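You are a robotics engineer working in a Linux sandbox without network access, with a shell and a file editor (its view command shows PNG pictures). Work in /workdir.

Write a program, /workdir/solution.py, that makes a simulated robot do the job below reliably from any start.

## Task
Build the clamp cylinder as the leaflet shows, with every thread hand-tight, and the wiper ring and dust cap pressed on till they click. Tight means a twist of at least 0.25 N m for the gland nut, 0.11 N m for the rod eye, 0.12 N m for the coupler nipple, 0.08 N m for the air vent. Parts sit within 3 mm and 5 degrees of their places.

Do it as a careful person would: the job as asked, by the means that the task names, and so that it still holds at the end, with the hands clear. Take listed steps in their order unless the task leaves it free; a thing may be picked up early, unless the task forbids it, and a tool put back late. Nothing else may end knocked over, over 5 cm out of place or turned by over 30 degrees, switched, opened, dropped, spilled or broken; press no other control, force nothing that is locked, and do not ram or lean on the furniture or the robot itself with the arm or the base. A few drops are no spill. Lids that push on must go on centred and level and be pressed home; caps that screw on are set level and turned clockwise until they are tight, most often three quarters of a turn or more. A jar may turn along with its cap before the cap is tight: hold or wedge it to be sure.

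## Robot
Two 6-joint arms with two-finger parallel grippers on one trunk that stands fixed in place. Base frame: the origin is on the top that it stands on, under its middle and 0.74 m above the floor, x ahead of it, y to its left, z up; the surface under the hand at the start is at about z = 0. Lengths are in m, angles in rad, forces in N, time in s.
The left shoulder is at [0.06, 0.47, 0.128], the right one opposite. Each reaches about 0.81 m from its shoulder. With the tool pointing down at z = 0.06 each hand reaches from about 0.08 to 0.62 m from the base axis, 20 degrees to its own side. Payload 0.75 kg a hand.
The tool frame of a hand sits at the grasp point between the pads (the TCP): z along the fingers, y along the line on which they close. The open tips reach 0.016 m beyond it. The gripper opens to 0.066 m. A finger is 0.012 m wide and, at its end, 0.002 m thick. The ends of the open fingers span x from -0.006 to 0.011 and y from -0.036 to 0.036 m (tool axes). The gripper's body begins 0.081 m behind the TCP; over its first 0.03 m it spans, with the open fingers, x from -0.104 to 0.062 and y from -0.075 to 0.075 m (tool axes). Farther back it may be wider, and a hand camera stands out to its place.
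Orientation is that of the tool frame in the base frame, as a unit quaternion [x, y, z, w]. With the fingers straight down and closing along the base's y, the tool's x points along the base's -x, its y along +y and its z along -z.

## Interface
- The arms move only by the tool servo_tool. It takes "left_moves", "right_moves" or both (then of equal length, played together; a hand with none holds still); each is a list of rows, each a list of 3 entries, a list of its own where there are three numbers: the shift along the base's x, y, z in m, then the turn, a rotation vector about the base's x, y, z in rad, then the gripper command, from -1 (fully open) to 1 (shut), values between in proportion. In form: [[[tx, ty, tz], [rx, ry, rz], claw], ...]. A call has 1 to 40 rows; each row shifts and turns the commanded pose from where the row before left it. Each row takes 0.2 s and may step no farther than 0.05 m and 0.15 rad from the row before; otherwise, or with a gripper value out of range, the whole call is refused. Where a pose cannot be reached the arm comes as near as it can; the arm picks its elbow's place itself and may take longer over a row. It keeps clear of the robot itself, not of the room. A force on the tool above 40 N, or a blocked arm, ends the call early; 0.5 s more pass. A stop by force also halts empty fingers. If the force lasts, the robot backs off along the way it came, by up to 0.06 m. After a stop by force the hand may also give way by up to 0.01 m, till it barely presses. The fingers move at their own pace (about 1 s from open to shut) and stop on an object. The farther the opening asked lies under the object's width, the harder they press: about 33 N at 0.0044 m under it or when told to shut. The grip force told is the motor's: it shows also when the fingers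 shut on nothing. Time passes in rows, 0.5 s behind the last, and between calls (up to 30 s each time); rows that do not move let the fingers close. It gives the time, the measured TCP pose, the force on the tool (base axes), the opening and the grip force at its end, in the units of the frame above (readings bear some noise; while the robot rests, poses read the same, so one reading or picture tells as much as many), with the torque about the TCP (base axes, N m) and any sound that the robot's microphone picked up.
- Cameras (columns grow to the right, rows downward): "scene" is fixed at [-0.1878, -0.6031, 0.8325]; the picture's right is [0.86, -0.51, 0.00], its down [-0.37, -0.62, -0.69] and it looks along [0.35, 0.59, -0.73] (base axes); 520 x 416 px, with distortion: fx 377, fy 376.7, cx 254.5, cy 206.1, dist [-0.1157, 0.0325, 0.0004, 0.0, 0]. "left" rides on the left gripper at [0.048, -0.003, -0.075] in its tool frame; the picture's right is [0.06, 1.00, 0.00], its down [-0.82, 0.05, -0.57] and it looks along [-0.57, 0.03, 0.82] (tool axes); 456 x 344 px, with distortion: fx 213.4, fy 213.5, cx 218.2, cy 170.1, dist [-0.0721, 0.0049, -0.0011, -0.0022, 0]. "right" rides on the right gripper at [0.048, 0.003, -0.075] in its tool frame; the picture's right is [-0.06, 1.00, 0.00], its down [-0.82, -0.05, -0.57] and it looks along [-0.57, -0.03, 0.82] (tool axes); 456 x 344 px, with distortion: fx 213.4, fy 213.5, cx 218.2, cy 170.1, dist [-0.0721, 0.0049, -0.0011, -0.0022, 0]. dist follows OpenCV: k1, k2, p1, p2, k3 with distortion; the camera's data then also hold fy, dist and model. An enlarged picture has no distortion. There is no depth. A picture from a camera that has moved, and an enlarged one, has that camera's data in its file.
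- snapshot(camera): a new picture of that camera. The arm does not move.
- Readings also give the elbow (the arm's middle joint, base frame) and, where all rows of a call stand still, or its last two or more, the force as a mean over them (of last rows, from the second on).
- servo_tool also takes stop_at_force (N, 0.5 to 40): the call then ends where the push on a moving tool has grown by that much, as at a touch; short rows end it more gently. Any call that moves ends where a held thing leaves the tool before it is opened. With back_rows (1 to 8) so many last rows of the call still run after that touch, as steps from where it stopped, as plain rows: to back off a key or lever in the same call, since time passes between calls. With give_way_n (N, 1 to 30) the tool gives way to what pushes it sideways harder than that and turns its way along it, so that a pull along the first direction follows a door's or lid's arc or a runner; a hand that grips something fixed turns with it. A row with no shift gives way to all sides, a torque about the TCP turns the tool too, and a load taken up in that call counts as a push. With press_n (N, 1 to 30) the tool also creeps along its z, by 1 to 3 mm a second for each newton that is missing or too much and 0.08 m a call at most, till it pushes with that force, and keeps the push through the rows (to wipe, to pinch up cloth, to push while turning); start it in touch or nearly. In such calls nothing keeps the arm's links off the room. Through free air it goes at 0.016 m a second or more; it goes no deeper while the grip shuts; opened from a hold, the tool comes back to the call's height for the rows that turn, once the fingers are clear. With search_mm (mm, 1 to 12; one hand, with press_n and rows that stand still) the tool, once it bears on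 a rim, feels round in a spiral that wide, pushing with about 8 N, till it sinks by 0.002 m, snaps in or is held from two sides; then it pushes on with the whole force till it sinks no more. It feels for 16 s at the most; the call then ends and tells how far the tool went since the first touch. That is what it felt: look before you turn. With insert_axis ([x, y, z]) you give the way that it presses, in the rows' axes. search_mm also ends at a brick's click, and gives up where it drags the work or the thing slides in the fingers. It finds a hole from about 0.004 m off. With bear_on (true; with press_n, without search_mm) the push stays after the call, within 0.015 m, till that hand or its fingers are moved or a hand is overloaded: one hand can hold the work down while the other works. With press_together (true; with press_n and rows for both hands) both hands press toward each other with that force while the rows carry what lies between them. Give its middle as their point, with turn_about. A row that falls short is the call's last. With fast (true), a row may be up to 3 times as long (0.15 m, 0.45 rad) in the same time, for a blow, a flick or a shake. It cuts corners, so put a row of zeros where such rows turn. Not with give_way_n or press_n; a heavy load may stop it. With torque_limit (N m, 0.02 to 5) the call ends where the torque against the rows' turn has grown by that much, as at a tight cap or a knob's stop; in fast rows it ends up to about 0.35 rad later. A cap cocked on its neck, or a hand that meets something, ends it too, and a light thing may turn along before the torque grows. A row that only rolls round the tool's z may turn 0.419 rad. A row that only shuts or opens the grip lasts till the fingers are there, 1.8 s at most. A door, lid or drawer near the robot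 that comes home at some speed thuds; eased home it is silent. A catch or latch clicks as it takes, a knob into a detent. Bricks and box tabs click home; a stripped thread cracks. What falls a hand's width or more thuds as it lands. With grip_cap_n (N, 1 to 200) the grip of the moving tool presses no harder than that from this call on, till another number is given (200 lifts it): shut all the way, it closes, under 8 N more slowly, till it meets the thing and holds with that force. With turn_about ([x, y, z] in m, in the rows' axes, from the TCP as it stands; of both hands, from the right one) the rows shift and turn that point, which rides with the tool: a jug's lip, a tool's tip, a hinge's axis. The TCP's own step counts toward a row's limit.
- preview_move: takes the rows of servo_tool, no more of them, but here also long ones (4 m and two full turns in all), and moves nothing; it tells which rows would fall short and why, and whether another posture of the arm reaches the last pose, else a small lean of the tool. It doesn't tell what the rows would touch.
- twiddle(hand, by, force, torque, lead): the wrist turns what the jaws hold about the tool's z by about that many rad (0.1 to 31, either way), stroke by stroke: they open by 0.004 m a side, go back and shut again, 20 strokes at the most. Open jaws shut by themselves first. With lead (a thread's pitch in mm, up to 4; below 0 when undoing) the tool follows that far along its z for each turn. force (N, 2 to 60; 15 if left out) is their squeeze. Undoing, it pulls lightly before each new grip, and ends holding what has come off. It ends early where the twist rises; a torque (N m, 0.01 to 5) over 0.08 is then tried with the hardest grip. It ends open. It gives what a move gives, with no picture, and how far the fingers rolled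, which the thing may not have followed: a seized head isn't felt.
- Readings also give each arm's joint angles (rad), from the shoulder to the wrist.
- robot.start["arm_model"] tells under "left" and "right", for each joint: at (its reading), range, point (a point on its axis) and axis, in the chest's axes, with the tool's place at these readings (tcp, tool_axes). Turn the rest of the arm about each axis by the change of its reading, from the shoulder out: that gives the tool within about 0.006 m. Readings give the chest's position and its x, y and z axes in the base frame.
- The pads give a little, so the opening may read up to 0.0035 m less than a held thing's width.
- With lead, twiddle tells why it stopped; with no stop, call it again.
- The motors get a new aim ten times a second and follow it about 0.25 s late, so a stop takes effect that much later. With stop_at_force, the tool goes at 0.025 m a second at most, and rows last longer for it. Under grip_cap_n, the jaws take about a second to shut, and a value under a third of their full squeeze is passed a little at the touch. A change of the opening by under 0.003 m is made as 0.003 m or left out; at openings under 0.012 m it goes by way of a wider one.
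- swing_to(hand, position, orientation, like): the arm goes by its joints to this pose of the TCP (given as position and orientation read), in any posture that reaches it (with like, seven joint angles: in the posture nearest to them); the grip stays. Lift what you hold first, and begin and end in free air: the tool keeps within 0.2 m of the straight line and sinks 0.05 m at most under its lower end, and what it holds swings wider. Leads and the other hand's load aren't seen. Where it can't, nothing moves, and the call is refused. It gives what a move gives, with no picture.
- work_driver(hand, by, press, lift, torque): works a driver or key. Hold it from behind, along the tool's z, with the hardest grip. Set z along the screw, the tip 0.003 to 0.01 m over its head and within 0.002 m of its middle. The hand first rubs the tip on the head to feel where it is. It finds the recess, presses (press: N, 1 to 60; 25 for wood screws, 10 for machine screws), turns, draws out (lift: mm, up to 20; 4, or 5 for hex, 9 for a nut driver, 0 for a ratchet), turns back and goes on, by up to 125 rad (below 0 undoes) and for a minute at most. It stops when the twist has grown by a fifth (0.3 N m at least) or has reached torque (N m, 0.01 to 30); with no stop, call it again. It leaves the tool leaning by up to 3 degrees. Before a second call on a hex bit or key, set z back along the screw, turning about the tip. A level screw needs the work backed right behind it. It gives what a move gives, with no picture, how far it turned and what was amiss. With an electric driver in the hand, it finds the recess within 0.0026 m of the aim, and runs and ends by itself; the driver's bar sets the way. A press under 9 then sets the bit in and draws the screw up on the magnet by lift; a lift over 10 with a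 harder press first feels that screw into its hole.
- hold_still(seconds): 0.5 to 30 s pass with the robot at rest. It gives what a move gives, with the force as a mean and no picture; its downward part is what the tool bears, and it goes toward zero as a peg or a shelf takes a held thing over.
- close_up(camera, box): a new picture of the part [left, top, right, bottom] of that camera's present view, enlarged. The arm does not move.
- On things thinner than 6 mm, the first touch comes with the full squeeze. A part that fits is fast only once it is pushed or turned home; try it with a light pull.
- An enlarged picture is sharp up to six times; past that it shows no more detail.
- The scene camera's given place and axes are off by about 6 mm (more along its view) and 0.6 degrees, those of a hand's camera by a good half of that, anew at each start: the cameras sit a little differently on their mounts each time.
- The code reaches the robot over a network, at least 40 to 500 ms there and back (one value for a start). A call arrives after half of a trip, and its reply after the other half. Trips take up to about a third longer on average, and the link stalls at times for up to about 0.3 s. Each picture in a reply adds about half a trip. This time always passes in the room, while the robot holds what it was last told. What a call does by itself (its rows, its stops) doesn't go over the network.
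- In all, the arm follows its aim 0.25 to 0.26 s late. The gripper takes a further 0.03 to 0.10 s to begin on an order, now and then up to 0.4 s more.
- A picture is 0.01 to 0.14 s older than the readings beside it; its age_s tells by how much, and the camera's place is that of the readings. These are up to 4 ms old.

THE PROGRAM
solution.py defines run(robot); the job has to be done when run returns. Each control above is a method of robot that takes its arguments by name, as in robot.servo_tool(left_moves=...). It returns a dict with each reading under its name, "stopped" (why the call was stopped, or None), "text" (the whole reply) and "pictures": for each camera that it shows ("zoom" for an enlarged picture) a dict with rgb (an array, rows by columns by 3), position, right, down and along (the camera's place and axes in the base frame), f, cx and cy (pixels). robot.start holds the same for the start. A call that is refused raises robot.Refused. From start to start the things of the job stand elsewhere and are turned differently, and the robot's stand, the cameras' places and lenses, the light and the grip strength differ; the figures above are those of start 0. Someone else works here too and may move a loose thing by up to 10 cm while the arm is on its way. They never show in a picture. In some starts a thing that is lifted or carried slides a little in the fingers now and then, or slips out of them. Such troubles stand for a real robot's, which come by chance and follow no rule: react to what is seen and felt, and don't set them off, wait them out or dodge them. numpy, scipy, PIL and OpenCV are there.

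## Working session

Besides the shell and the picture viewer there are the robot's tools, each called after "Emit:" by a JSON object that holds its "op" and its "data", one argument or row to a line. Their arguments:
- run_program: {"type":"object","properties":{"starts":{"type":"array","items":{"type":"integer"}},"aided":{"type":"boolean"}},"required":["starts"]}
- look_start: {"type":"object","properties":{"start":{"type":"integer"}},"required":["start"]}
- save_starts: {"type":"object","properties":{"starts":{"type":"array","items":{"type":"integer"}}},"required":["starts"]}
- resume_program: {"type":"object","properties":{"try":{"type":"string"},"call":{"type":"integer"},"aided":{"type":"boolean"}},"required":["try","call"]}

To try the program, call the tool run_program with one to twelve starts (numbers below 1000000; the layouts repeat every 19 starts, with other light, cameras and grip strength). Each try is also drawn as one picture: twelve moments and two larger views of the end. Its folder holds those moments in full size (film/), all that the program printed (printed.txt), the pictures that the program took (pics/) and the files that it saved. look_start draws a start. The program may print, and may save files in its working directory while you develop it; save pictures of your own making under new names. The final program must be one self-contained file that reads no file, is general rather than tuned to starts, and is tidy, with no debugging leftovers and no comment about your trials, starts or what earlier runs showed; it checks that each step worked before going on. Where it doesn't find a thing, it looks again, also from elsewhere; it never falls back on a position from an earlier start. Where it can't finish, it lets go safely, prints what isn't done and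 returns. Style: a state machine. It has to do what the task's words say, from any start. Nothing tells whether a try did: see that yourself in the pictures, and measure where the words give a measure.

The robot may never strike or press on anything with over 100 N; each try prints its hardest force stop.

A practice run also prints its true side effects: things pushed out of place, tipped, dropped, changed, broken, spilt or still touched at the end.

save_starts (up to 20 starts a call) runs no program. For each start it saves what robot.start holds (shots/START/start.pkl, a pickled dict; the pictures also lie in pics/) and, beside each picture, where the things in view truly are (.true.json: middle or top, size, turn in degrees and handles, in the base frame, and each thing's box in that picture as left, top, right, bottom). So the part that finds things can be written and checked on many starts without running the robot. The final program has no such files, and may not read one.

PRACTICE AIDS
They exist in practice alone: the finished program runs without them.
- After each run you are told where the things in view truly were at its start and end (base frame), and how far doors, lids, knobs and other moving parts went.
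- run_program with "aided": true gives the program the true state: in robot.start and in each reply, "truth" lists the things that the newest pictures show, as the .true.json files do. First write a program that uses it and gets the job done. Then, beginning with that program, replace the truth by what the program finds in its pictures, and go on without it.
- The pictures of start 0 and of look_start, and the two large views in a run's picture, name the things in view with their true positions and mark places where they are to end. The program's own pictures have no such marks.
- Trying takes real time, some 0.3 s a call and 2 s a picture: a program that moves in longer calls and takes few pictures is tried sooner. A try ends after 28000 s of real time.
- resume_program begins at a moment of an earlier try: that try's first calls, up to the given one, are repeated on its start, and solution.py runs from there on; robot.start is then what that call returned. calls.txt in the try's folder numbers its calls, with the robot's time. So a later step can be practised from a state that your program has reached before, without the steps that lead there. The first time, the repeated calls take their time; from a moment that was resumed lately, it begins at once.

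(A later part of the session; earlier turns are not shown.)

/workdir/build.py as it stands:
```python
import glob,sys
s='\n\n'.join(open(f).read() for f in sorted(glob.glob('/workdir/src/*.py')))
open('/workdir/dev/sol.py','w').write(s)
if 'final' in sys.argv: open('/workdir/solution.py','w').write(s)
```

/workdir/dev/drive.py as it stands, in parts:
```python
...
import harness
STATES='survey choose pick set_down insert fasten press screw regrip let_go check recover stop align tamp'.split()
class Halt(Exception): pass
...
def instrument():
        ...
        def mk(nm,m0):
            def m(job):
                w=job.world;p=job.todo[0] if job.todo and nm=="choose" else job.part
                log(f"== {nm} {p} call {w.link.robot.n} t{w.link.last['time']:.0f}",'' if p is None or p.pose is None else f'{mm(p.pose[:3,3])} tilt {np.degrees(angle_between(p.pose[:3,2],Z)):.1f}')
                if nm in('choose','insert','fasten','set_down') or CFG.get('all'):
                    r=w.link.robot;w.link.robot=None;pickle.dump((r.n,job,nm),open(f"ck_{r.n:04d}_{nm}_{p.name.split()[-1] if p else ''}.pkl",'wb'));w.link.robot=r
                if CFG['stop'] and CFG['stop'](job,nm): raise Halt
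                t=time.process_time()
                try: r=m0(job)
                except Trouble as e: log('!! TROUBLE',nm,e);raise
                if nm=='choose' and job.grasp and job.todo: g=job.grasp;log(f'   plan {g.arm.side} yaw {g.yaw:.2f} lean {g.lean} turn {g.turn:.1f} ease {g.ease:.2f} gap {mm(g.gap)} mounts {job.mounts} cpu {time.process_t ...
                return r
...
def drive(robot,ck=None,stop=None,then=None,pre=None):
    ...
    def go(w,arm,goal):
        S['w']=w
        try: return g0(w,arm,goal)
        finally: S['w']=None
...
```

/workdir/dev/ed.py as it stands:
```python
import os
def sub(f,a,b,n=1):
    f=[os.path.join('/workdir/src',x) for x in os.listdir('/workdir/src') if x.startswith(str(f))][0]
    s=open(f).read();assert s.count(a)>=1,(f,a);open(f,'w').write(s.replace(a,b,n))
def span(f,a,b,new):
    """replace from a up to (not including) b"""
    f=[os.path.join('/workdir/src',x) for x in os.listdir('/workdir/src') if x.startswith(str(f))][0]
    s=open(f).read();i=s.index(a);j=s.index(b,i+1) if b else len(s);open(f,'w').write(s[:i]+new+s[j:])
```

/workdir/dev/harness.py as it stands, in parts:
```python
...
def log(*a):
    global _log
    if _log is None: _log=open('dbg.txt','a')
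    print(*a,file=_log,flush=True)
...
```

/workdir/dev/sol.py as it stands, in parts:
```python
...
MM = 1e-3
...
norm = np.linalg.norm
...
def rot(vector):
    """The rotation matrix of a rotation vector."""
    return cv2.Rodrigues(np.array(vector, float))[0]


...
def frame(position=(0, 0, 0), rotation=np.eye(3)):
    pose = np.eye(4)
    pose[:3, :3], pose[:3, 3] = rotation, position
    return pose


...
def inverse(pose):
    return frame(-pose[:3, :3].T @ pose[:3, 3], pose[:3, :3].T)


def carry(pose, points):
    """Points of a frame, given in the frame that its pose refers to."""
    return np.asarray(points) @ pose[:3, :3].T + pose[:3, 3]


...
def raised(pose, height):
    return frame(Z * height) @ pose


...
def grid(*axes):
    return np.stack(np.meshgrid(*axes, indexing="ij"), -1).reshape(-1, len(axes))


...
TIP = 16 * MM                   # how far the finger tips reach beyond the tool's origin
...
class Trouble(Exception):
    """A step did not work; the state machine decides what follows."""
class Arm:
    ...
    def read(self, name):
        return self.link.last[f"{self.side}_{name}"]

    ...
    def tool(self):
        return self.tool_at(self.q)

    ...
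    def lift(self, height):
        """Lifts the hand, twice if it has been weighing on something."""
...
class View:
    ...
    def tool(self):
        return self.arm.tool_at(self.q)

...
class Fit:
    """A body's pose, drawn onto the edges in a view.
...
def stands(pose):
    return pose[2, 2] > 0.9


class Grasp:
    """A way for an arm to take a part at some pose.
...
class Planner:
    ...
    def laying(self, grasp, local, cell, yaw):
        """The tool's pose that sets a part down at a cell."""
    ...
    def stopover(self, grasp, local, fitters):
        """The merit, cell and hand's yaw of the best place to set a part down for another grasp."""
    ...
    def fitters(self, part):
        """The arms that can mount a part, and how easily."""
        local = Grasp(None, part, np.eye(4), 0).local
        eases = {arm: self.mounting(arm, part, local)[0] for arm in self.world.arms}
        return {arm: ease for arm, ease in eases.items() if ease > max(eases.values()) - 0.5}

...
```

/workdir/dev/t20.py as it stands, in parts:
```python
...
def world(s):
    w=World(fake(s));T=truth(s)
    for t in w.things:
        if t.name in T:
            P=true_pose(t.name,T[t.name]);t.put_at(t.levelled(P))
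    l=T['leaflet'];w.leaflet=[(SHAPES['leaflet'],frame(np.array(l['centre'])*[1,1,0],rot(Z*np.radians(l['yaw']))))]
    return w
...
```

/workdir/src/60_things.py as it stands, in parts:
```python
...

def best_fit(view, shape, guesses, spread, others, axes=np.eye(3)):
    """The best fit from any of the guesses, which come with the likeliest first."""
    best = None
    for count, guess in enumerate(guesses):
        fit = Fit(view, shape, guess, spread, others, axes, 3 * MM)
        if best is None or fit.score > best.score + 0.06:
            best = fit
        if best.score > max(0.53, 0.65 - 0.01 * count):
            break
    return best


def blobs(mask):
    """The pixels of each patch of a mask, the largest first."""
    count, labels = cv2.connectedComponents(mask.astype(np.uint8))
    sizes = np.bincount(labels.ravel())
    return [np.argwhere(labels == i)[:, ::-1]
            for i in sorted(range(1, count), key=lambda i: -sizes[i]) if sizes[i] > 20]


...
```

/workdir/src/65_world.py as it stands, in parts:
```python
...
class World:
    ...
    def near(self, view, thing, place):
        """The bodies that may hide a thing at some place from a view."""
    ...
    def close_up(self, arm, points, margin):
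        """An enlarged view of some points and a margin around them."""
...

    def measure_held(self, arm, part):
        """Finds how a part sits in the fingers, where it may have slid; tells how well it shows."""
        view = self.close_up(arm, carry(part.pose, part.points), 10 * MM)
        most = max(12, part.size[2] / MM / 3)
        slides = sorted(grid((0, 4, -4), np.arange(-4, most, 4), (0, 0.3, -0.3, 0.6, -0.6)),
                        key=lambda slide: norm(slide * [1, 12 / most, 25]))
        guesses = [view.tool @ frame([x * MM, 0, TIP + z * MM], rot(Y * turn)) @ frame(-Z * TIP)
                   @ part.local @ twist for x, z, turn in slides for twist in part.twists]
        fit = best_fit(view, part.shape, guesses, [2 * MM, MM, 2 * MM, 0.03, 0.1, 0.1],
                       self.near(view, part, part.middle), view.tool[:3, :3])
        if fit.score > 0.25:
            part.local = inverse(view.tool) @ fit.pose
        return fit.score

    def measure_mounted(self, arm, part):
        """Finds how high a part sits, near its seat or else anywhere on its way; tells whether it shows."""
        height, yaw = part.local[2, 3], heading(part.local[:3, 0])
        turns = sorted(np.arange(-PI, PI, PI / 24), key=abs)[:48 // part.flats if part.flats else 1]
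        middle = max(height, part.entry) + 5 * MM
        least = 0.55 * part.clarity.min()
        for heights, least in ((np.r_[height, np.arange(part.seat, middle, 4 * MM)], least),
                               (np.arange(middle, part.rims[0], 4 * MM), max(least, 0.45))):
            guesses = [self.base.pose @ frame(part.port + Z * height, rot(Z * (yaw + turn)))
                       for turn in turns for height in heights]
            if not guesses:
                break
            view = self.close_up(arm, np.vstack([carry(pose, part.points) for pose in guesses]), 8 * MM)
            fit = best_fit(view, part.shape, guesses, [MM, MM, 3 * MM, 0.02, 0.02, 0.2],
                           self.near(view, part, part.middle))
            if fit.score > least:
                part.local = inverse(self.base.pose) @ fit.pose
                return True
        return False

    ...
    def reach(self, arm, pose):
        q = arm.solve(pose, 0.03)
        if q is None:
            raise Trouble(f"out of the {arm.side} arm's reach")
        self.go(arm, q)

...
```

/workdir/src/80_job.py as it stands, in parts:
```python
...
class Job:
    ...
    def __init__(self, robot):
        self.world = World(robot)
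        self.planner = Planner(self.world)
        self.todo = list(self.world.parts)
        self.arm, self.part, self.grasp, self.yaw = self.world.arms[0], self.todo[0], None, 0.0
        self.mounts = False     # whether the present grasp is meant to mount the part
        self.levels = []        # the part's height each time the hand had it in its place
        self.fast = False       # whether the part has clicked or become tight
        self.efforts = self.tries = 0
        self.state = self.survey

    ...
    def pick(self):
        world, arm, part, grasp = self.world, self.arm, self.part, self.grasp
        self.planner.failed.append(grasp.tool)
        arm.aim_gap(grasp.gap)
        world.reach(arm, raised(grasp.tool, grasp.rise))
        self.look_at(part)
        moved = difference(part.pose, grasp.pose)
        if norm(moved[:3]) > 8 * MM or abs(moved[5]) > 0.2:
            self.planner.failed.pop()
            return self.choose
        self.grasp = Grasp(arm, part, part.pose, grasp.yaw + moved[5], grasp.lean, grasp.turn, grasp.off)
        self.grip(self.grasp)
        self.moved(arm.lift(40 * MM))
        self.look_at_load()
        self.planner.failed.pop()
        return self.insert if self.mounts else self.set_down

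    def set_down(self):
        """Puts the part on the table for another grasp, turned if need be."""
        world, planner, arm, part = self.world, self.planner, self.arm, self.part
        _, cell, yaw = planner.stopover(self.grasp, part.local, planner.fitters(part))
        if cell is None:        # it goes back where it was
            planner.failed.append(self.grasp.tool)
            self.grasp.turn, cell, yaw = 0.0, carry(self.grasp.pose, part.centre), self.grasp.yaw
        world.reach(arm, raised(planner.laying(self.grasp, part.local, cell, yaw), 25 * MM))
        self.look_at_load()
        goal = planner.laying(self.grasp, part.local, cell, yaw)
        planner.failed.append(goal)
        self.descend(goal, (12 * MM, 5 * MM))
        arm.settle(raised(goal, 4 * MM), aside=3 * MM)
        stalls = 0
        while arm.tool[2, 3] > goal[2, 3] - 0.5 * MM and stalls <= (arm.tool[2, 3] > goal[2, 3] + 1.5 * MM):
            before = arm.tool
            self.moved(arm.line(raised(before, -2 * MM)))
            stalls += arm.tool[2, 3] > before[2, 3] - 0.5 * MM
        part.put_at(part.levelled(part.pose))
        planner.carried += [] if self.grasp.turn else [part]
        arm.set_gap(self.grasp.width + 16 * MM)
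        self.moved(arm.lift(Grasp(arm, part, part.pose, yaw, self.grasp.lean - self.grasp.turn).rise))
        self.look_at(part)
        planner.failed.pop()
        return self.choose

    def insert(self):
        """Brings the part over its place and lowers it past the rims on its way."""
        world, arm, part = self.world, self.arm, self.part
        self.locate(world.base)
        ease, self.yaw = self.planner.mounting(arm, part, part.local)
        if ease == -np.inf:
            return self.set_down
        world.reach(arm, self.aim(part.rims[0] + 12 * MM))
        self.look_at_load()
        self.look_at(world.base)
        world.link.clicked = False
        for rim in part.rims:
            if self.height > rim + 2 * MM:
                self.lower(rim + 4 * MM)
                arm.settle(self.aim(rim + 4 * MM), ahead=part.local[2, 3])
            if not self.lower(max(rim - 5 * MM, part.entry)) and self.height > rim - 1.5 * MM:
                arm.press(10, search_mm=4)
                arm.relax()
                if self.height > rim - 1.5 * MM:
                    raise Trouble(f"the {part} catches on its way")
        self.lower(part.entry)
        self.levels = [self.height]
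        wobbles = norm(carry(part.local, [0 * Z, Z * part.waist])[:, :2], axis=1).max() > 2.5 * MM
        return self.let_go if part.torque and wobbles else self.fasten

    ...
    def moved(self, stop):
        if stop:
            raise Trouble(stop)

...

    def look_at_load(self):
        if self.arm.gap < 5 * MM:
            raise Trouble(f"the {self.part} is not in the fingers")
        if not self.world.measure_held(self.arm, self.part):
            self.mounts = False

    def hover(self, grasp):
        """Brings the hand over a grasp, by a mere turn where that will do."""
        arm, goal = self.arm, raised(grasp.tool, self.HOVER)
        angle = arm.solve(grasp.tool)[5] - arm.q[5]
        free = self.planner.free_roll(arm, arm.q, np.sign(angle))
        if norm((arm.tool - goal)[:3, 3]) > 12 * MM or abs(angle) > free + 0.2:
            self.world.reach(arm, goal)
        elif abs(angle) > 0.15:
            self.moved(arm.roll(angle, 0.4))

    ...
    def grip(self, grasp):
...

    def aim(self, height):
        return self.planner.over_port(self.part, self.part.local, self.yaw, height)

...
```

```bash
cd /workdir; python3 - <<'E'
import sys; sys.path.insert(0,'dev')
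from ed import *
span(60,'def best_fit','def blobs','''def best_fit(view, shape, guesses, spread, others, axes=np.eye(3), enough=0.65):
    """The best fit from the guesses, which come with the likeliest first; ever less is enough."""
    fits = []
    for guess in guesses:
        fits.append(Fit(view, shape, guess, spread, others, axes, 3 * MM))
        best = max(fits, key=lambda fit: fit.score + 0.06 * (fit is fits[0]))
        if best.score > enough:
            break
        enough = max(0.4, enough - 0.015)
    return best


''')
span(65,'    def measure_held','    def measure_mounted','''    def measure_held(self, arm, part):
        """Finds how a part sits in the fingers, where it may have slid; tells whether it shows clearly."""
        view = self.close_up(arm, carry(part.pose, part.points), 10 * MM)
        depths = np.arange(-4, max(12, part.size[2] / MM / 3), 4)
        slides = sorted(grid((0, 4, -4), depths, (0, 0.3, -0.3, 0.6, -0.6)),
                        key=lambda slide: norm(slide * [1, 1 / len(depths), 25]))
        guesses = [view.tool @ frame([x * MM, 0, TIP + z * MM], rot(Y * turn)) @ frame(-Z * TIP)
                   @ part.local @ twist for x, z, turn in slides for twist in part.twists]
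        fit = best_fit(view, part.shape, guesses, [2 * MM, MM, 2 * MM, 0.03, 0.1, 0.1],
                       self.near(view, part, part.middle), view.tool[:3, :3], 0.6 + 0.015 * len(depths))
        if fit.score > 0.25:
            part.local = inverse(view.tool) @ fit.pose
        return fit.score > 0.38

''')
sub(80,'''        self.arm, self.part, self.grasp, self.yaw = self.world.arms[0], self.todo[0], None, 0.0
''','''        self.arm, self.part, self.grasp = self.world.arms[0], self.todo[0], None
        self.cell = None        # where on the table the part is to be set down
        self.yaw = 0.0          # the hand's yaw as it sets down or inserts the part
''')
span(80,'''        self.grip(self.grasp)
        self.moved(arm.lift(40''','''        planner.failed.append(goal)''','''        self.grip(self.grasp)
        self.moved(arm.lift(40 * MM))
        slide = self.look_at_load()
        self.planner.failed.pop()
        if slide > 10 * MM and stands(grasp.pose):
            return self.put_back
        return self.insert if self.mounts else self.stop_over

    def stop_over(self):
        """Takes the part to a free place for another grasp, and turns it if need be."""
        planner, part = self.planner, self.part
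        _, self.cell, self.yaw = planner.stopover(self.grasp, part.local, planner.fitters(part))
        if self.cell is None:
            planner.failed.append(self.grasp.tool)
            return self.put_back
        self.world.reach(self.arm, raised(self.laying(), 25 * MM))
        return self.set_down

    def put_back(self):
        grasp = self.grasp
        grasp.turn, self.cell, self.yaw = 0.0, carry(grasp.pose, self.part.centre), grasp.yaw
        if norm((self.laying() - self.arm.tool)[:2, 3]) > 10 * MM:
            self.world.reach(self.arm, raised(self.laying(), 25 * MM))
        return self.set_down

    def set_down(self):
        """Lowers the part until the table bears it, and lets go."""
        planner, arm, part = self.planner, self.arm, self.part
        self.look_at_load()
        goal = self.laying()
''')
sub(80,"part.pose, yaw, self.grasp.lean - self.grasp.turn).rise))","part.pose, self.yaw, self.grasp.lean - self.grasp.turn).rise))")
sub(80,'''            return self.set_down
        world.reach(arm, self.aim(part.rims[0] + 12 * MM))
        self.look_at_load()
''','''            return self.stop_over
        world.reach(arm, self.aim(part.rims[0] + 12 * MM))
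        if self.look_at_load() > 8 * MM or not self.mounts:
            raise Trouble(f"the {part} has slid in the fingers")
''')
sub(80,'''                else self.set_down
''','''                else self.stop_over
''')
span(80,'    def look_at_load','    def hover','''    def look_at_load(self):
        """Measures the held part; tells how far its foot has slid."""
        if self.arm.gap < 5 * MM:
            raise Trouble(f"the {self.part} is not in the fingers")
        before = self.part.local
        self.mounts &= self.world.measure_held(self.arm, self.part)
        return norm((self.part.local - before)[:3, 3])

''')
sub(80,'''    def aim(self, height):
''','''    def laying(self):
        return self.planner.laying(self.grasp, self.part.local, self.cell, self.yaw)

    def aim(self, height):
''')
s=open('dev/drive.py').read().replace("stop align tamp'","stop align tamp stop_over put_back'").replace("'fasten','set_down')","'fasten','stop_over')");open('dev/drive.py','w').write(s)
E
python3 build.py; sed -n '/def pick/,/def fasten/p' src/80_job.py | head -100
cat > solution.py <<'E'
import sys; sys.path.insert(0,'/workdir/dev')
from drive import *
def pre(job):
    job.part.local=Grasp(None,job.part,np.eye(4),0).local
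    def again():
        slide=job.look_at_load();log('slide',slide)
        return job.put_back if slide>10*MM else job.insert
    return again
def run(robot): drive(robot,'061_start2006/446',pre=pre,stop=lambda j,n:n=='choose' and j.todo[0].name=='stop tube')
E
```

```text
    def pick(self):
        world, arm, part, grasp = self.world, self.arm, self.part, self.grasp
        self.planner.failed.append(grasp.tool)
        arm.aim_gap(grasp.gap)
        world.reach(arm, raised(grasp.tool, grasp.rise))
        self.look_at(part)
        moved = difference(part.pose, grasp.pose)
        if norm(moved[:3]) > 8 * MM or abs(moved[5]) > 0.2:
            self.planner.failed.pop()
            return self.choose
        self.grasp = Grasp(arm, part, part.pose, grasp.yaw + moved[5], grasp.lean, grasp.turn, grasp.off)
        self.grip(self.grasp)
        self.moved(arm.lift(40 * MM))
        slide = self.look_at_load()
        self.planner.failed.pop()
        if slide > 10 * MM and stands(grasp.pose):
            return self.put_back
        return self.insert if self.mounts else self.stop_over

    def stop_over(self):
        """Takes the part to a free place for another grasp, and turns it if need be."""
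        planner, part = self.planner, self.part
        _, self.cell, self.yaw = planner.stopover(self.grasp, part.local, planner.fitters(part))
        if self.cell is None:
            planner.failed.append(self.grasp.tool)
            return self.put_back
        self.world.reach(self.arm, raised(self.laying(), 25 * MM))
        return self.set_down

    def put_back(self):
        grasp = self.grasp
        grasp.turn, self.cell, self.yaw = 0.0, carry(grasp.pose, self.part.centre), grasp.yaw
        if norm((self.laying() - self.arm.tool)[:2, 3]) > 10 * MM:
            self.world.reach(self.arm, raised(self.laying(), 25 * MM))
        return self.set_down

    def set_down(self):
        """Lowers the part until the table bears it, and lets go."""
        planner, arm, part = self.planner, self.arm, self.part
        self.look_at_load()
        goal = self.laying()
        planner.failed.append(goal)
        self.descend(goal, (12 * MM, 5 * MM))
        arm.settle(raised(goal, 4 * MM), aside=3 * MM)
        stalls = 0
        while arm.tool[2, 3] > goal[2, 3] - 0.5 * MM and stalls <= (arm.tool[2, 3] > goal[2, 3] + 1.5 * MM):
            before = arm.tool
            self.moved(arm.line(raised(before, -2 * MM)))
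            stalls += arm.tool[2, 3] > before[2, 3] - 0.5 * MM
        part.put_at(part.levelled(part.pose))
        planner.carried += [] if self.grasp.turn else [part]
        arm.set_gap(self.grasp.width + 16 * MM)
        self.moved(arm.lift(Grasp(arm, part, part.pose, self.yaw, self.grasp.lean - self.grasp.turn).rise))
        self.look_at(part)
        planner.failed.pop()
        return self.choose

    def insert(self):
        """Brings the part over its place and lowers it past the rims on its way."""
        world, arm, part = self.world, self.arm, self.part
        self.locate(world.base)
        ease, self.yaw = self.planner.mounting(arm, part, part.local)
        if ease == -np.inf:
            return self.stop_over
        world.reach(arm, self.aim(part.rims[0] + 12 * MM))
        if self.look_at_load() > 8 * MM or not self.mounts:
            raise Trouble(f"the {part} has slid in the fingers")
        self.look_at(world.base)
        world.link.clicked = False
        for rim in part.rims:
            if self.height > rim + 2 * MM:
                self.lower(rim + 4 * MM)
                arm.settle(self.aim(rim + 4 * MM), ahead=part.local[2, 3])
            if not self.lower(max(rim - 5 * MM, part.entry)) and self.height > rim - 1.5 * MM:
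                arm.press(10, search_mm=4)
                arm.relax()
                if self.height > rim - 1.5 * MM:
                    raise Trouble(f"the {part} catches on its way")
        self.lower(part.entry)
        self.levels = [self.height]
        wobbles = norm(carry(part.local, [0 * Z, Z * part.waist])[:, :2], axis=1).max() > 2.5 * MM
        return self.let_go if part.torque and wobbles else self.fasten

    def fasten(self):
```

Emit:
{"op": "resume_program", "data": {
  "try": "061_start2006",
  "call": 446
}}

```text
start 2006: the program ran to its end; ended at 817 s after 36 calls; force stops 0; side effects: none; picture: runs/062_start2006/film.png
truly, at the start (base frame, m): cylinder body middle [0.086, -0.115, 0.056], turned 11.0 degrees; piston rod middle [0.201, 0.15, 0.08], turned 157.0 degrees; stop tube middle [-0.034, 0.263, 0.015], turned -55.0 degrees; return spring middle [0.279, 0.207, 0.027], turned -59.0 degrees; guide bush middle [-0.007, 0.153, 0.011], turned 108.0 degrees; rod seal middle [0.113, 0.236, 0.004], turned 63.0 degrees; coupler nipple middle [0.251, -0.124, 0.011], turned -59.0 degrees; air vent middle [0.014, -0.344, 0.009], turned 100.0 degrees; dust cap middle [0.083, -0.346, 0.011], turned 6.0 degrees; gland nut middle [0.142, -0.218, 0.02], turned 11.0 degrees; wiper ring middle [0.101, 0.06, 0.006], turned -119.0 degrees; rod eye middle [0.322, -0.173, 0.011], turned 91.0 degrees; leaflet middle [0.449, 0.12, 0.133], turned -86.0 degrees
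truly, at the end (base frame, m): cylinder body middle [0.083, -0.111, 0.056], turned 7.0 degrees; piston rod middle [0.072, -0.112, 0.104], turned 168.0 degrees; stop tube middle [-0.034, 0.263, 0.015], turned -55.0 degrees; return spring middle [0.279, 0.207, 0.027], turned -59.0 degrees; guide bush middle [-0.007, 0.153, 0.011], turned 108.0 degrees; rod seal middle [0.113, 0.236, 0.004], turned 63.0 degrees; coupler nipple middle [0.145, -0.103, 0.063], turned 179.0 degrees; air vent middle [0.012, -0.12, 0.095], turned -53.0 degrees; dust cap middle [0.144, -0.103, 0.078], turned 27.0 degrees; gland nut middle [0.142, -0.218, 0.02], turned 11.0 degrees; wiper ring middle [0.101, 0.06, 0.006], turned -119.0 degrees; rod eye middle [0.322, -0.173, 0.011], turned 91.0 degrees; fitting holder middle [-0.004, -0.275, 0.01], turned -108.0 degrees; leaflet middle [0.449, 0.12, 0.133], turned -86.0 degrees
```

```bash
cd /workdir; ls; ls src; wc -l src/*.py; cat solution.py; ls runs | tail -30
```

```text
build.py
dev
mont.py
pics
runs
shots
solution.py
src
start0
10_maths.py
20_solids.py
30_shapes.py
40_arm.py
50_view.py
55_calib.py
60_things.py
65_world.py
70_plan.py
80_job.py
   104 src/10_maths.py
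   155 src/20_solids.py
    82 src/30_shapes.py
   308 src/40_arm.py
   192 src/50_view.py
    63 src/55_calib.py
   180 src/60_things.py
   355 src/65_world.py
   248 src/70_plan.py
   393 src/80_job.py
  2080 total
import sys; sys.path.insert(0,'/workdir/dev')
from drive import *
def pre(job):
    job.part.local=Grasp(None,job.part,np.eye(4),0).local
    def again():
        slide=job.look_at_load();log('slide',slide)
        return job.put_back if slide>10*MM else job.insert
    return again
def run(robot): drive(robot,'061_start2006/446',pre=pre,stop=lambda j,n:n=='choose' and j.todo[0].name=='stop tube')
055_start104
055_start105
055_start106
055_start107
055_start108
055_start109
056_start100
057_start100
058_start100
059_start100
060_start110
060_start111
060_start112
060_start113
060_start114
060_start115
060_start116
060_start117
060_start118
061_start2001
061_start2002
061_start2003
061_start2004
061_start2005
061_start2006
061_start2007
061_start2008
061_start2009
061_start2010
062_start2006
```

```bash
cd /workdir; cat src/80_job.py
```

```text
# ---------------------------------------------------------------- the job

class Job:
    """The state machine.  A state is a method that returns the next state."""

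    PATIENCE = 20       # grasps and troubles with one part before giving up
    HOVER = 36 * MM     # from this far above a grasp, the open hand can turn freely

    def __init__(self, robot):
        self.world = World(robot)
        self.planner = Planner(self.world)
        self.todo = list(self.world.parts)
        self.arm, self.part, self.grasp = self.world.arms[0], self.todo[0], None
        self.cell = None        # where on the table the part is to be set down
        self.yaw = 0.0          # the hand's yaw as it sets down or inserts the part
        self.mounts = False     # whether the present grasp is meant to mount the part
        self.levels = []        # the part's height each time the hand had it in its place
        self.fast = False       # whether the part has clicked or become tight
        self.efforts = self.tries = 0
        self.state = self.survey

    def run(self):
        while self.state:
            try:
                self.state = self.state()
            except Trouble as trouble:
                print(f"{self.state.__name__}: {trouble}")
                self.efforts += 1
                if self.efforts < self.PATIENCE + 4:
                    self.state = self.recover
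                else:
                    self.state = None if self.state == self.stop else self.stop
        print("Not done: " + ", ".join(map(str, self.todo)) if self.todo else "The cylinder is built.")

    @property
    def height(self):
        """How high the foot of the part is above the table."""
        return self.part.pose[2, 3]

    @property
    def skew(self):
        """How far the rod eye has to turn clockwise to lie along the body; 0 for other parts."""
        angle = heading((inverse(self.world.base.pose) @ self.part.pose)[:3, 0])
        return (angle + 0.05) % PI - 0.05 if self.part.flats == 2 else 0

    # states

    def survey(self):
        self.world.survey()
        for thing in self.world.things:
            if thing.trust <= SURE:
                self.world.find(thing)
        return self.choose

    def choose(self):
        """Finds the next part and plans how to take it."""
        if not self.todo or self.efforts >= self.PATIENCE:
            return self.stop
        self.efforts += 1
        self.part, self.fast, self.levels, self.tries = self.todo[0], False, [], 0
        self.locate(self.world.base)
        self.locate(self.part)
        self.grasp, self.mounts = self.planner.plan(self.part)
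        if self.grasp is None:
            self.part.lose()
            raise Trouble(f"no way to take the {self.part}")
        self.arm, self.part = self.grasp.arm, self.grasp.part
        return self.pick

    def pick(self):
        world, arm, part, grasp = self.world, self.arm, self.part, self.grasp
        self.planner.failed.append(grasp.tool)
        arm.aim_gap(grasp.gap)
        world.reach(arm, raised(grasp.tool, grasp.rise))
        self.look_at(part)
        moved = difference(part.pose, grasp.pose)
        if norm(moved[:3]) > 8 * MM or abs(moved[5]) > 0.2:
            self.planner.failed.pop()
            return self.choose
        self.grasp = Grasp(arm, part, part.pose, grasp.yaw + moved[5], grasp.lean, grasp.turn, grasp.off)
        self.grip(self.grasp)
        self.moved(arm.lift(40 * MM))
        slide = self.look_at_load()
        self.planner.failed.pop()
        if slide > 10 * MM and stands(grasp.pose):
            return self.put_back
        return self.insert if self.mounts else self.stop_over

    def stop_over(self):
        """Takes the part to a free place for another grasp, and turns it if need be."""
        planner, part = self.planner, self.part
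        _, self.cell, self.yaw = planner.stopover(self.grasp, part.local, planner.fitters(part))
        if self.cell is None:
            planner.failed.append(self.grasp.tool)
            return self.put_back
        self.world.reach(self.arm, raised(self.laying(), 25 * MM))
        return self.set_down

    def put_back(self):
        grasp = self.grasp
        grasp.turn, self.cell, self.yaw = 0.0, carry(grasp.pose, self.part.centre), grasp.yaw
        if norm((self.laying() - self.arm.tool)[:2, 3]) > 10 * MM:
            self.world.reach(self.arm, raised(self.laying(), 25 * MM))
        return self.set_down

    def set_down(self):
        """Lowers the part until the table bears it, and lets go."""
        planner, arm, part = self.planner, self.arm, self.part
        self.look_at_load()
        goal = self.laying()
        planner.failed.append(goal)
        self.descend(goal, (12 * MM, 5 * MM))
        arm.settle(raised(goal, 4 * MM), aside=3 * MM)
        stalls = 0
        while arm.tool[2, 3] > goal[2, 3] - 0.5 * MM and stalls <= (arm.tool[2, 3] > goal[2, 3] + 1.5 * MM):
            before = arm.tool
            self.moved(arm.line(raised(before, -2 * MM)))
            stalls += arm.tool[2, 3] > before[2, 3] - 0.5 * MM
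        part.put_at(part.levelled(part.pose))
        planner.carried += [] if self.grasp.turn else [part]
        arm.set_gap(self.grasp.width + 16 * MM)
        self.moved(arm.lift(Grasp(arm, part, part.pose, self.yaw, self.grasp.lean - self.grasp.turn).rise))
        self.look_at(part)
        planner.failed.pop()
        return self.choose

    def insert(self):
        """Brings the part over its place and lowers it past the rims on its way."""
        world, arm, part = self.world, self.arm, self.part
        self.locate(world.base)
        ease, self.yaw = self.planner.mounting(arm, part, part.local)
        if ease == -np.inf:
            return self.stop_over
        world.reach(arm, self.aim(part.rims[0] + 12 * MM))
        if self.look_at_load() > 8 * MM or not self.mounts:
            raise Trouble(f"the {part} has slid in the fingers")
        self.look_at(world.base)
        world.link.clicked = False
        for rim in part.rims:
            if self.height > rim + 2 * MM:
                self.lower(rim + 4 * MM)
                arm.settle(self.aim(rim + 4 * MM), ahead=part.local[2, 3])
            if not self.lower(max(rim - 5 * MM, part.entry)) and self.height > rim - 1.5 * MM:
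                arm.press(10, search_mm=4)
                arm.relax()
                if self.height > rim - 1.5 * MM:
                    raise Trouble(f"the {part} catches on its way")
        self.lower(part.entry)
        self.levels = [self.height]
        wobbles = norm(carry(part.local, [0 * Z, Z * part.waist])[:, :2], axis=1).max() > 2.5 * MM
        return self.let_go if part.torque and wobbles else self.fasten

    def fasten(self):
        if self.part.torque:
            return self.align if self.fast else self.screw
        return self.press if self.part.push or self.part.clicks or len(self.levels) > 1 else self.let_go

    def press(self):
        """Pushes the held part home, as hard as the fingers hold it.  One in the barrel is wriggled."""
        options = {"search_mm": 4} if self.part.sinks else {}
        self.push(20 if self.part.clicks else min(5 + 5 * len(self.levels), 25), **options)
        return self.let_go

    def tamp(self):
        """Pushes a part that is not home yet from above, with the finger tips."""
        arm, part = self.arm, self.part
        grasp = self.planner.seated(arm, part)
        top = raised(grasp.tool, part.size[2] - part.waist + part.depth)
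        self.hover(grasp)
        arm.set_gap(part.tips)
        self.descend(top, [5 * MM])
        if not arm.settle(raised(top, 3 * MM), MM):
            raise Trouble(f"the hand cannot get at the {part}")
        self.levels.append(self.height)
        self.push(30)
        if part.clicks:
            self.judge(self.world.link.clicked)
        self.world.base.put_at(self.world.base.pose)
        self.moved(arm.lift(20 * MM))
        arm.set_gap(part.width + 8 * MM)
        return self.check

    def screw(self):
        """One stroke of the hand: brisk while the seat is far, slow near it, and at last by feel.

        It presses where the thread has yet to catch, and where the rod would turn along.
        """
        arm, part = self.arm, self.part
        start, stop = arm.q[5], None
        end = start + self.planner.free_roll(arm, arm.q, 1) - 0.15
        near = start + (self.height - part.seat - 1.2 * MM) / part.pitch * 2 * PI
        pressed = part.push or self.height > self.levels[0] - part.pitch
        while arm.q[5] < end - 0.1 and not stop:
            brisk = arm.q[5] < near - 0.3
            angle = (min(near, end) if brisk else end) - arm.q[5]
            options = {"press_n": max(3, part.push * (0.5 if brisk else 0.8))} if pressed else {}
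            sink = 0 if pressed else angle / 2 / PI * part.pitch
            options["torque_limit"] = 0.08 + part.torque / 2
            stop = arm.roll(angle, 0.14 if brisk else 0.06, sink, **options)
        self.efforts += (arm.q[5] - start) / 2 / PI * part.pitch / (1.5 * MM)
        if stop and "torque" not in stop:
            raise Trouble(stop)
        if stop or part.push and arm.q[5] > near:
            self.judge(self.tighten())
        if pressed:
            arm.relax()
        return self.align if self.fast else self.let_go

    def align(self):
        """Turns the eye, and the rod with it, on until it lies along the body; it lags the hand a little."""
        if self.skew > 0.02:
            angle = min(self.skew + 0.02, self.planner.free_roll(self.arm, self.arm.q, 1))
            self.moved(self.arm.roll(angle, 0.1))
        return self.let_go

    def let_go(self):
        arm, part, base = self.arm, self.part, self.world.base
        part.put_on(base, frame(part.port + Z * self.height, (inverse(base.pose) @ part.pose)[:3, :3]))
        base.put_at(base.pose)      # a new spot, since it may have slid
        arm.set_gap(part.width + (16 if part.flats else 8) * MM)
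        self.moved(arm.lift(self.HOVER))
        return self.check

    def check(self):
        """Looks whether the part is home.  If it may not be, the hand first turns back for a new grip."""
        world, arm, part = self.world, self.arm, self.part
        self.locate(world.base)
        self.hover(self.planner.seated(arm, part, part.torque and (not self.fast or self.skew > 0.05)))
        base_shows = world.measure(arm, world.base)
        if not world.measure_mounted(arm, part):
            missing = part if base_shows else world.base
            if missing is not part or not (part.sinks and self.levels):
                missing.lose()
                raise Trouble(f"the {missing} is not in its place")
            part.local = frame(Z * part.seat)
        self.fast |= part.clicks and world.link.clicked
        if self.height > part.seat + part.play:
            self.fast = False
        elif self.skew < 0.05 and (self.fast or not (part.torque or part.clicks)):
            self.todo.pop(0)
            self.efforts, self.planner = 0, Planner(world)
            return self.choose
        self.efforts += 0.2 if part.torque else 2
        if self.efforts >= self.PATIENCE:
            return self.stop
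        engaged = part.push or self.height < part.entry + 2 * MM
        return self.tamp if part.tips and engaged else self.regrip

    def regrip(self):
        """Takes the part anew where it sits."""
        grasp = self.planner.seated(self.arm, self.part)
        self.hover(grasp)
        self.grip(grasp)
        self.levels.append(self.height)
        return self.fasten

    def recover(self):
        """Frees the hand after a trouble and sees what has become of the part."""
        world, arm = self.world, self.arm
        part = world.load(arm)
        if part and self.levels:
            return self.let_go
        if part and world.base.pose is not None:
            x, y, z = carry(inverse(world.base.pose), part.pose[:3, 3]) - part.port
            if np.hypot(x, y) < 5 * MM and z < (part.rims[0] if arm.gap < 5 * MM else part.entry + 2 * MM):
                self.levels = [self.height]
                return self.let_go
            if np.hypot(x, y) < 15 * MM and arm.gap > 5 * MM:
                self.moved(arm.lift(max(part.rims[0] - z, 0) + 5 * MM))
        if part and arm.gap > 5 * MM:
            self.moved(arm.lift(15 * MM))
            return self.insert if self.mounts and self.efforts % 4 and self.efforts < self.PATIENCE \
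                else self.stop_over
        if part:
            part.lose()
        arm.set_gap(arm.gap + 16 * MM * (arm.claw > 0))
        self.moved(arm.lift(30 * MM))
        return self.check if self.part in self.todo and self.part.parent is world.base else self.choose

    def stop(self):
        """Puts down what the hand still holds, and takes the hand clear."""
        arm, part = self.arm, self.world.load(self.arm)
        if part:
            arm.line(raised(arm.tool, -carry(part.pose, part.points)[:, 2].min()), stop_at_force=12)
            part.put_at(part.pose)
            arm.set_gap(OPEN)
            arm.lift(50 * MM)
        self.world.park(arm)

    # what the states share

    def moved(self, stop):
        if stop:
            raise Trouble(stop)

    def locate(self, thing):
        if thing.pose is None and not self.world.find(thing):
            self.efforts += 3
            if thing is self.part:      # it may have fallen into its place
                thing.put_on(self.world.base, frame(thing.port + Z * thing.entry))
            raise Trouble(f"the {thing} is nowhere to be seen")

    def look_at(self, thing):
        if not self.world.measure(self.arm, thing):
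            thing.lose()
            raise Trouble(f"the {thing} is not where it was")

    def look_at_load(self):
        """Measures the held part; tells how far its foot has slid."""
        if self.arm.gap < 5 * MM:
            raise Trouble(f"the {self.part} is not in the fingers")
        before = self.part.local
        self.mounts &= self.world.measure_held(self.arm, self.part)
        return norm((self.part.local - before)[:3, 3])

    def hover(self, grasp):
        """Brings the hand over a grasp, by a mere turn where that will do."""
        arm, goal = self.arm, raised(grasp.tool, self.HOVER)
        angle = arm.solve(grasp.tool)[5] - arm.q[5]
        free = self.planner.free_roll(arm, arm.q, np.sign(angle))
        if norm((arm.tool - goal)[:3, 3]) > 12 * MM or abs(angle) > free + 0.2:
            self.world.reach(arm, goal)
        elif abs(angle) > 0.15:
            self.moved(arm.roll(angle, 0.4))

    def descend(self, goal, heights):
        """Lowers the hand in stages to some heights above a pose."""
        for height in heights:
            for _ in range(2):
                self.moved(self.arm.line(raised(goal, height)))
                if self.arm.tool[2, 3] < goal[2, 3] + height + 8 * MM:
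                    break
            else:
                raise Trouble("something is in the hand's way")

    def grip(self, grasp):
        arm, part = self.arm, self.part
        above = arm.tool[2, 3] - grasp.tool[2, 3]
        self.descend(grasp.tool, [height for height in (14 * MM, 5 * MM) if height < above])
        aside = 1.2 * MM if part.torque and stands(part.pose) or part.parent else 2 * MM
        if not arm.settle(grasp.tool, aside, 1.2 * MM if grasp.tool[2, 3] < 22 * MM else aside):
            raise Trouble(f"the hand cannot get at the {part}")
        arm.set_gap(0, grip_cap_n=part.squeeze)
        if abs(arm.gap - grasp.width + 1.5 * MM) > 5 * MM:
            raise Trouble(f"the fingers did not close on the {part}")
        local = inverse(arm.tool) @ part.pose
        part.put_on(arm, frame(-Y * np.mean(part.between_pads(local))) @ local)

    def laying(self):
        return self.planner.laying(self.grasp, self.part.local, self.cell, self.yaw)

    def aim(self, height):
        return self.planner.over_port(self.part, self.part.local, self.yaw, height)

    def lower(self, height):
        """Lowers the held part in short stages; tells whether it got that far."""
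        stalls = 0
        while self.height > height + 1.2 * MM and stalls < 2:
            before = self.height
            way = min(before - height, 14 * MM)
            self.moved(self.arm.line(self.aim(before - way), 4 * MM))
            stalls = stalls + 1 if before - self.height < 0.3 * way else 0
        return stalls < 2

    def judge(self, fast):
        """Takes in how a full effort ended.  After many at its seat, a part is as fast as it gets."""
        self.tries += self.levels[-1] < self.part.seat + (2 if self.part.clicks else 1) * MM
        self.fast = fast or self.tries > 3
        if self.fast and not fast:
            print(f"The {self.part} is at its seat, but it is not sure to be fast.")

    def push(self, most, **options):
        """Pushes harder and harder, up to some force or until it clicks."""
        for force in range(10, most + 1, 5):
            stop = self.arm.press(force, **options)
            if self.part.clicks and self.world.link.clicked or stop and not options:
                break
        self.arm.relax()

    def tighten(self):
        """Turns on in small steps, to well over the twist asked if the fingers hold; tells if it is tight."""
        arm, part, twists = self.arm, self.part, [0.0]
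        for push in np.linspace(1, 1.4, 13) * part.push:
            if arm.roll(0.02, 0.1, **({"press_n": push} if push else {})):
                break
            twists.append(arm.twist)
            if min(twists[-2] + 0.08, twists[-1]) > 1.7 * part.torque + WRIST_FRICTION + 0.04:
                break
        return np.convolve(twists, [0.5, 0.5]).max() > 1.3 * part.torque + WRIST_FRICTION


def run(robot):
    Job(robot).run()
```

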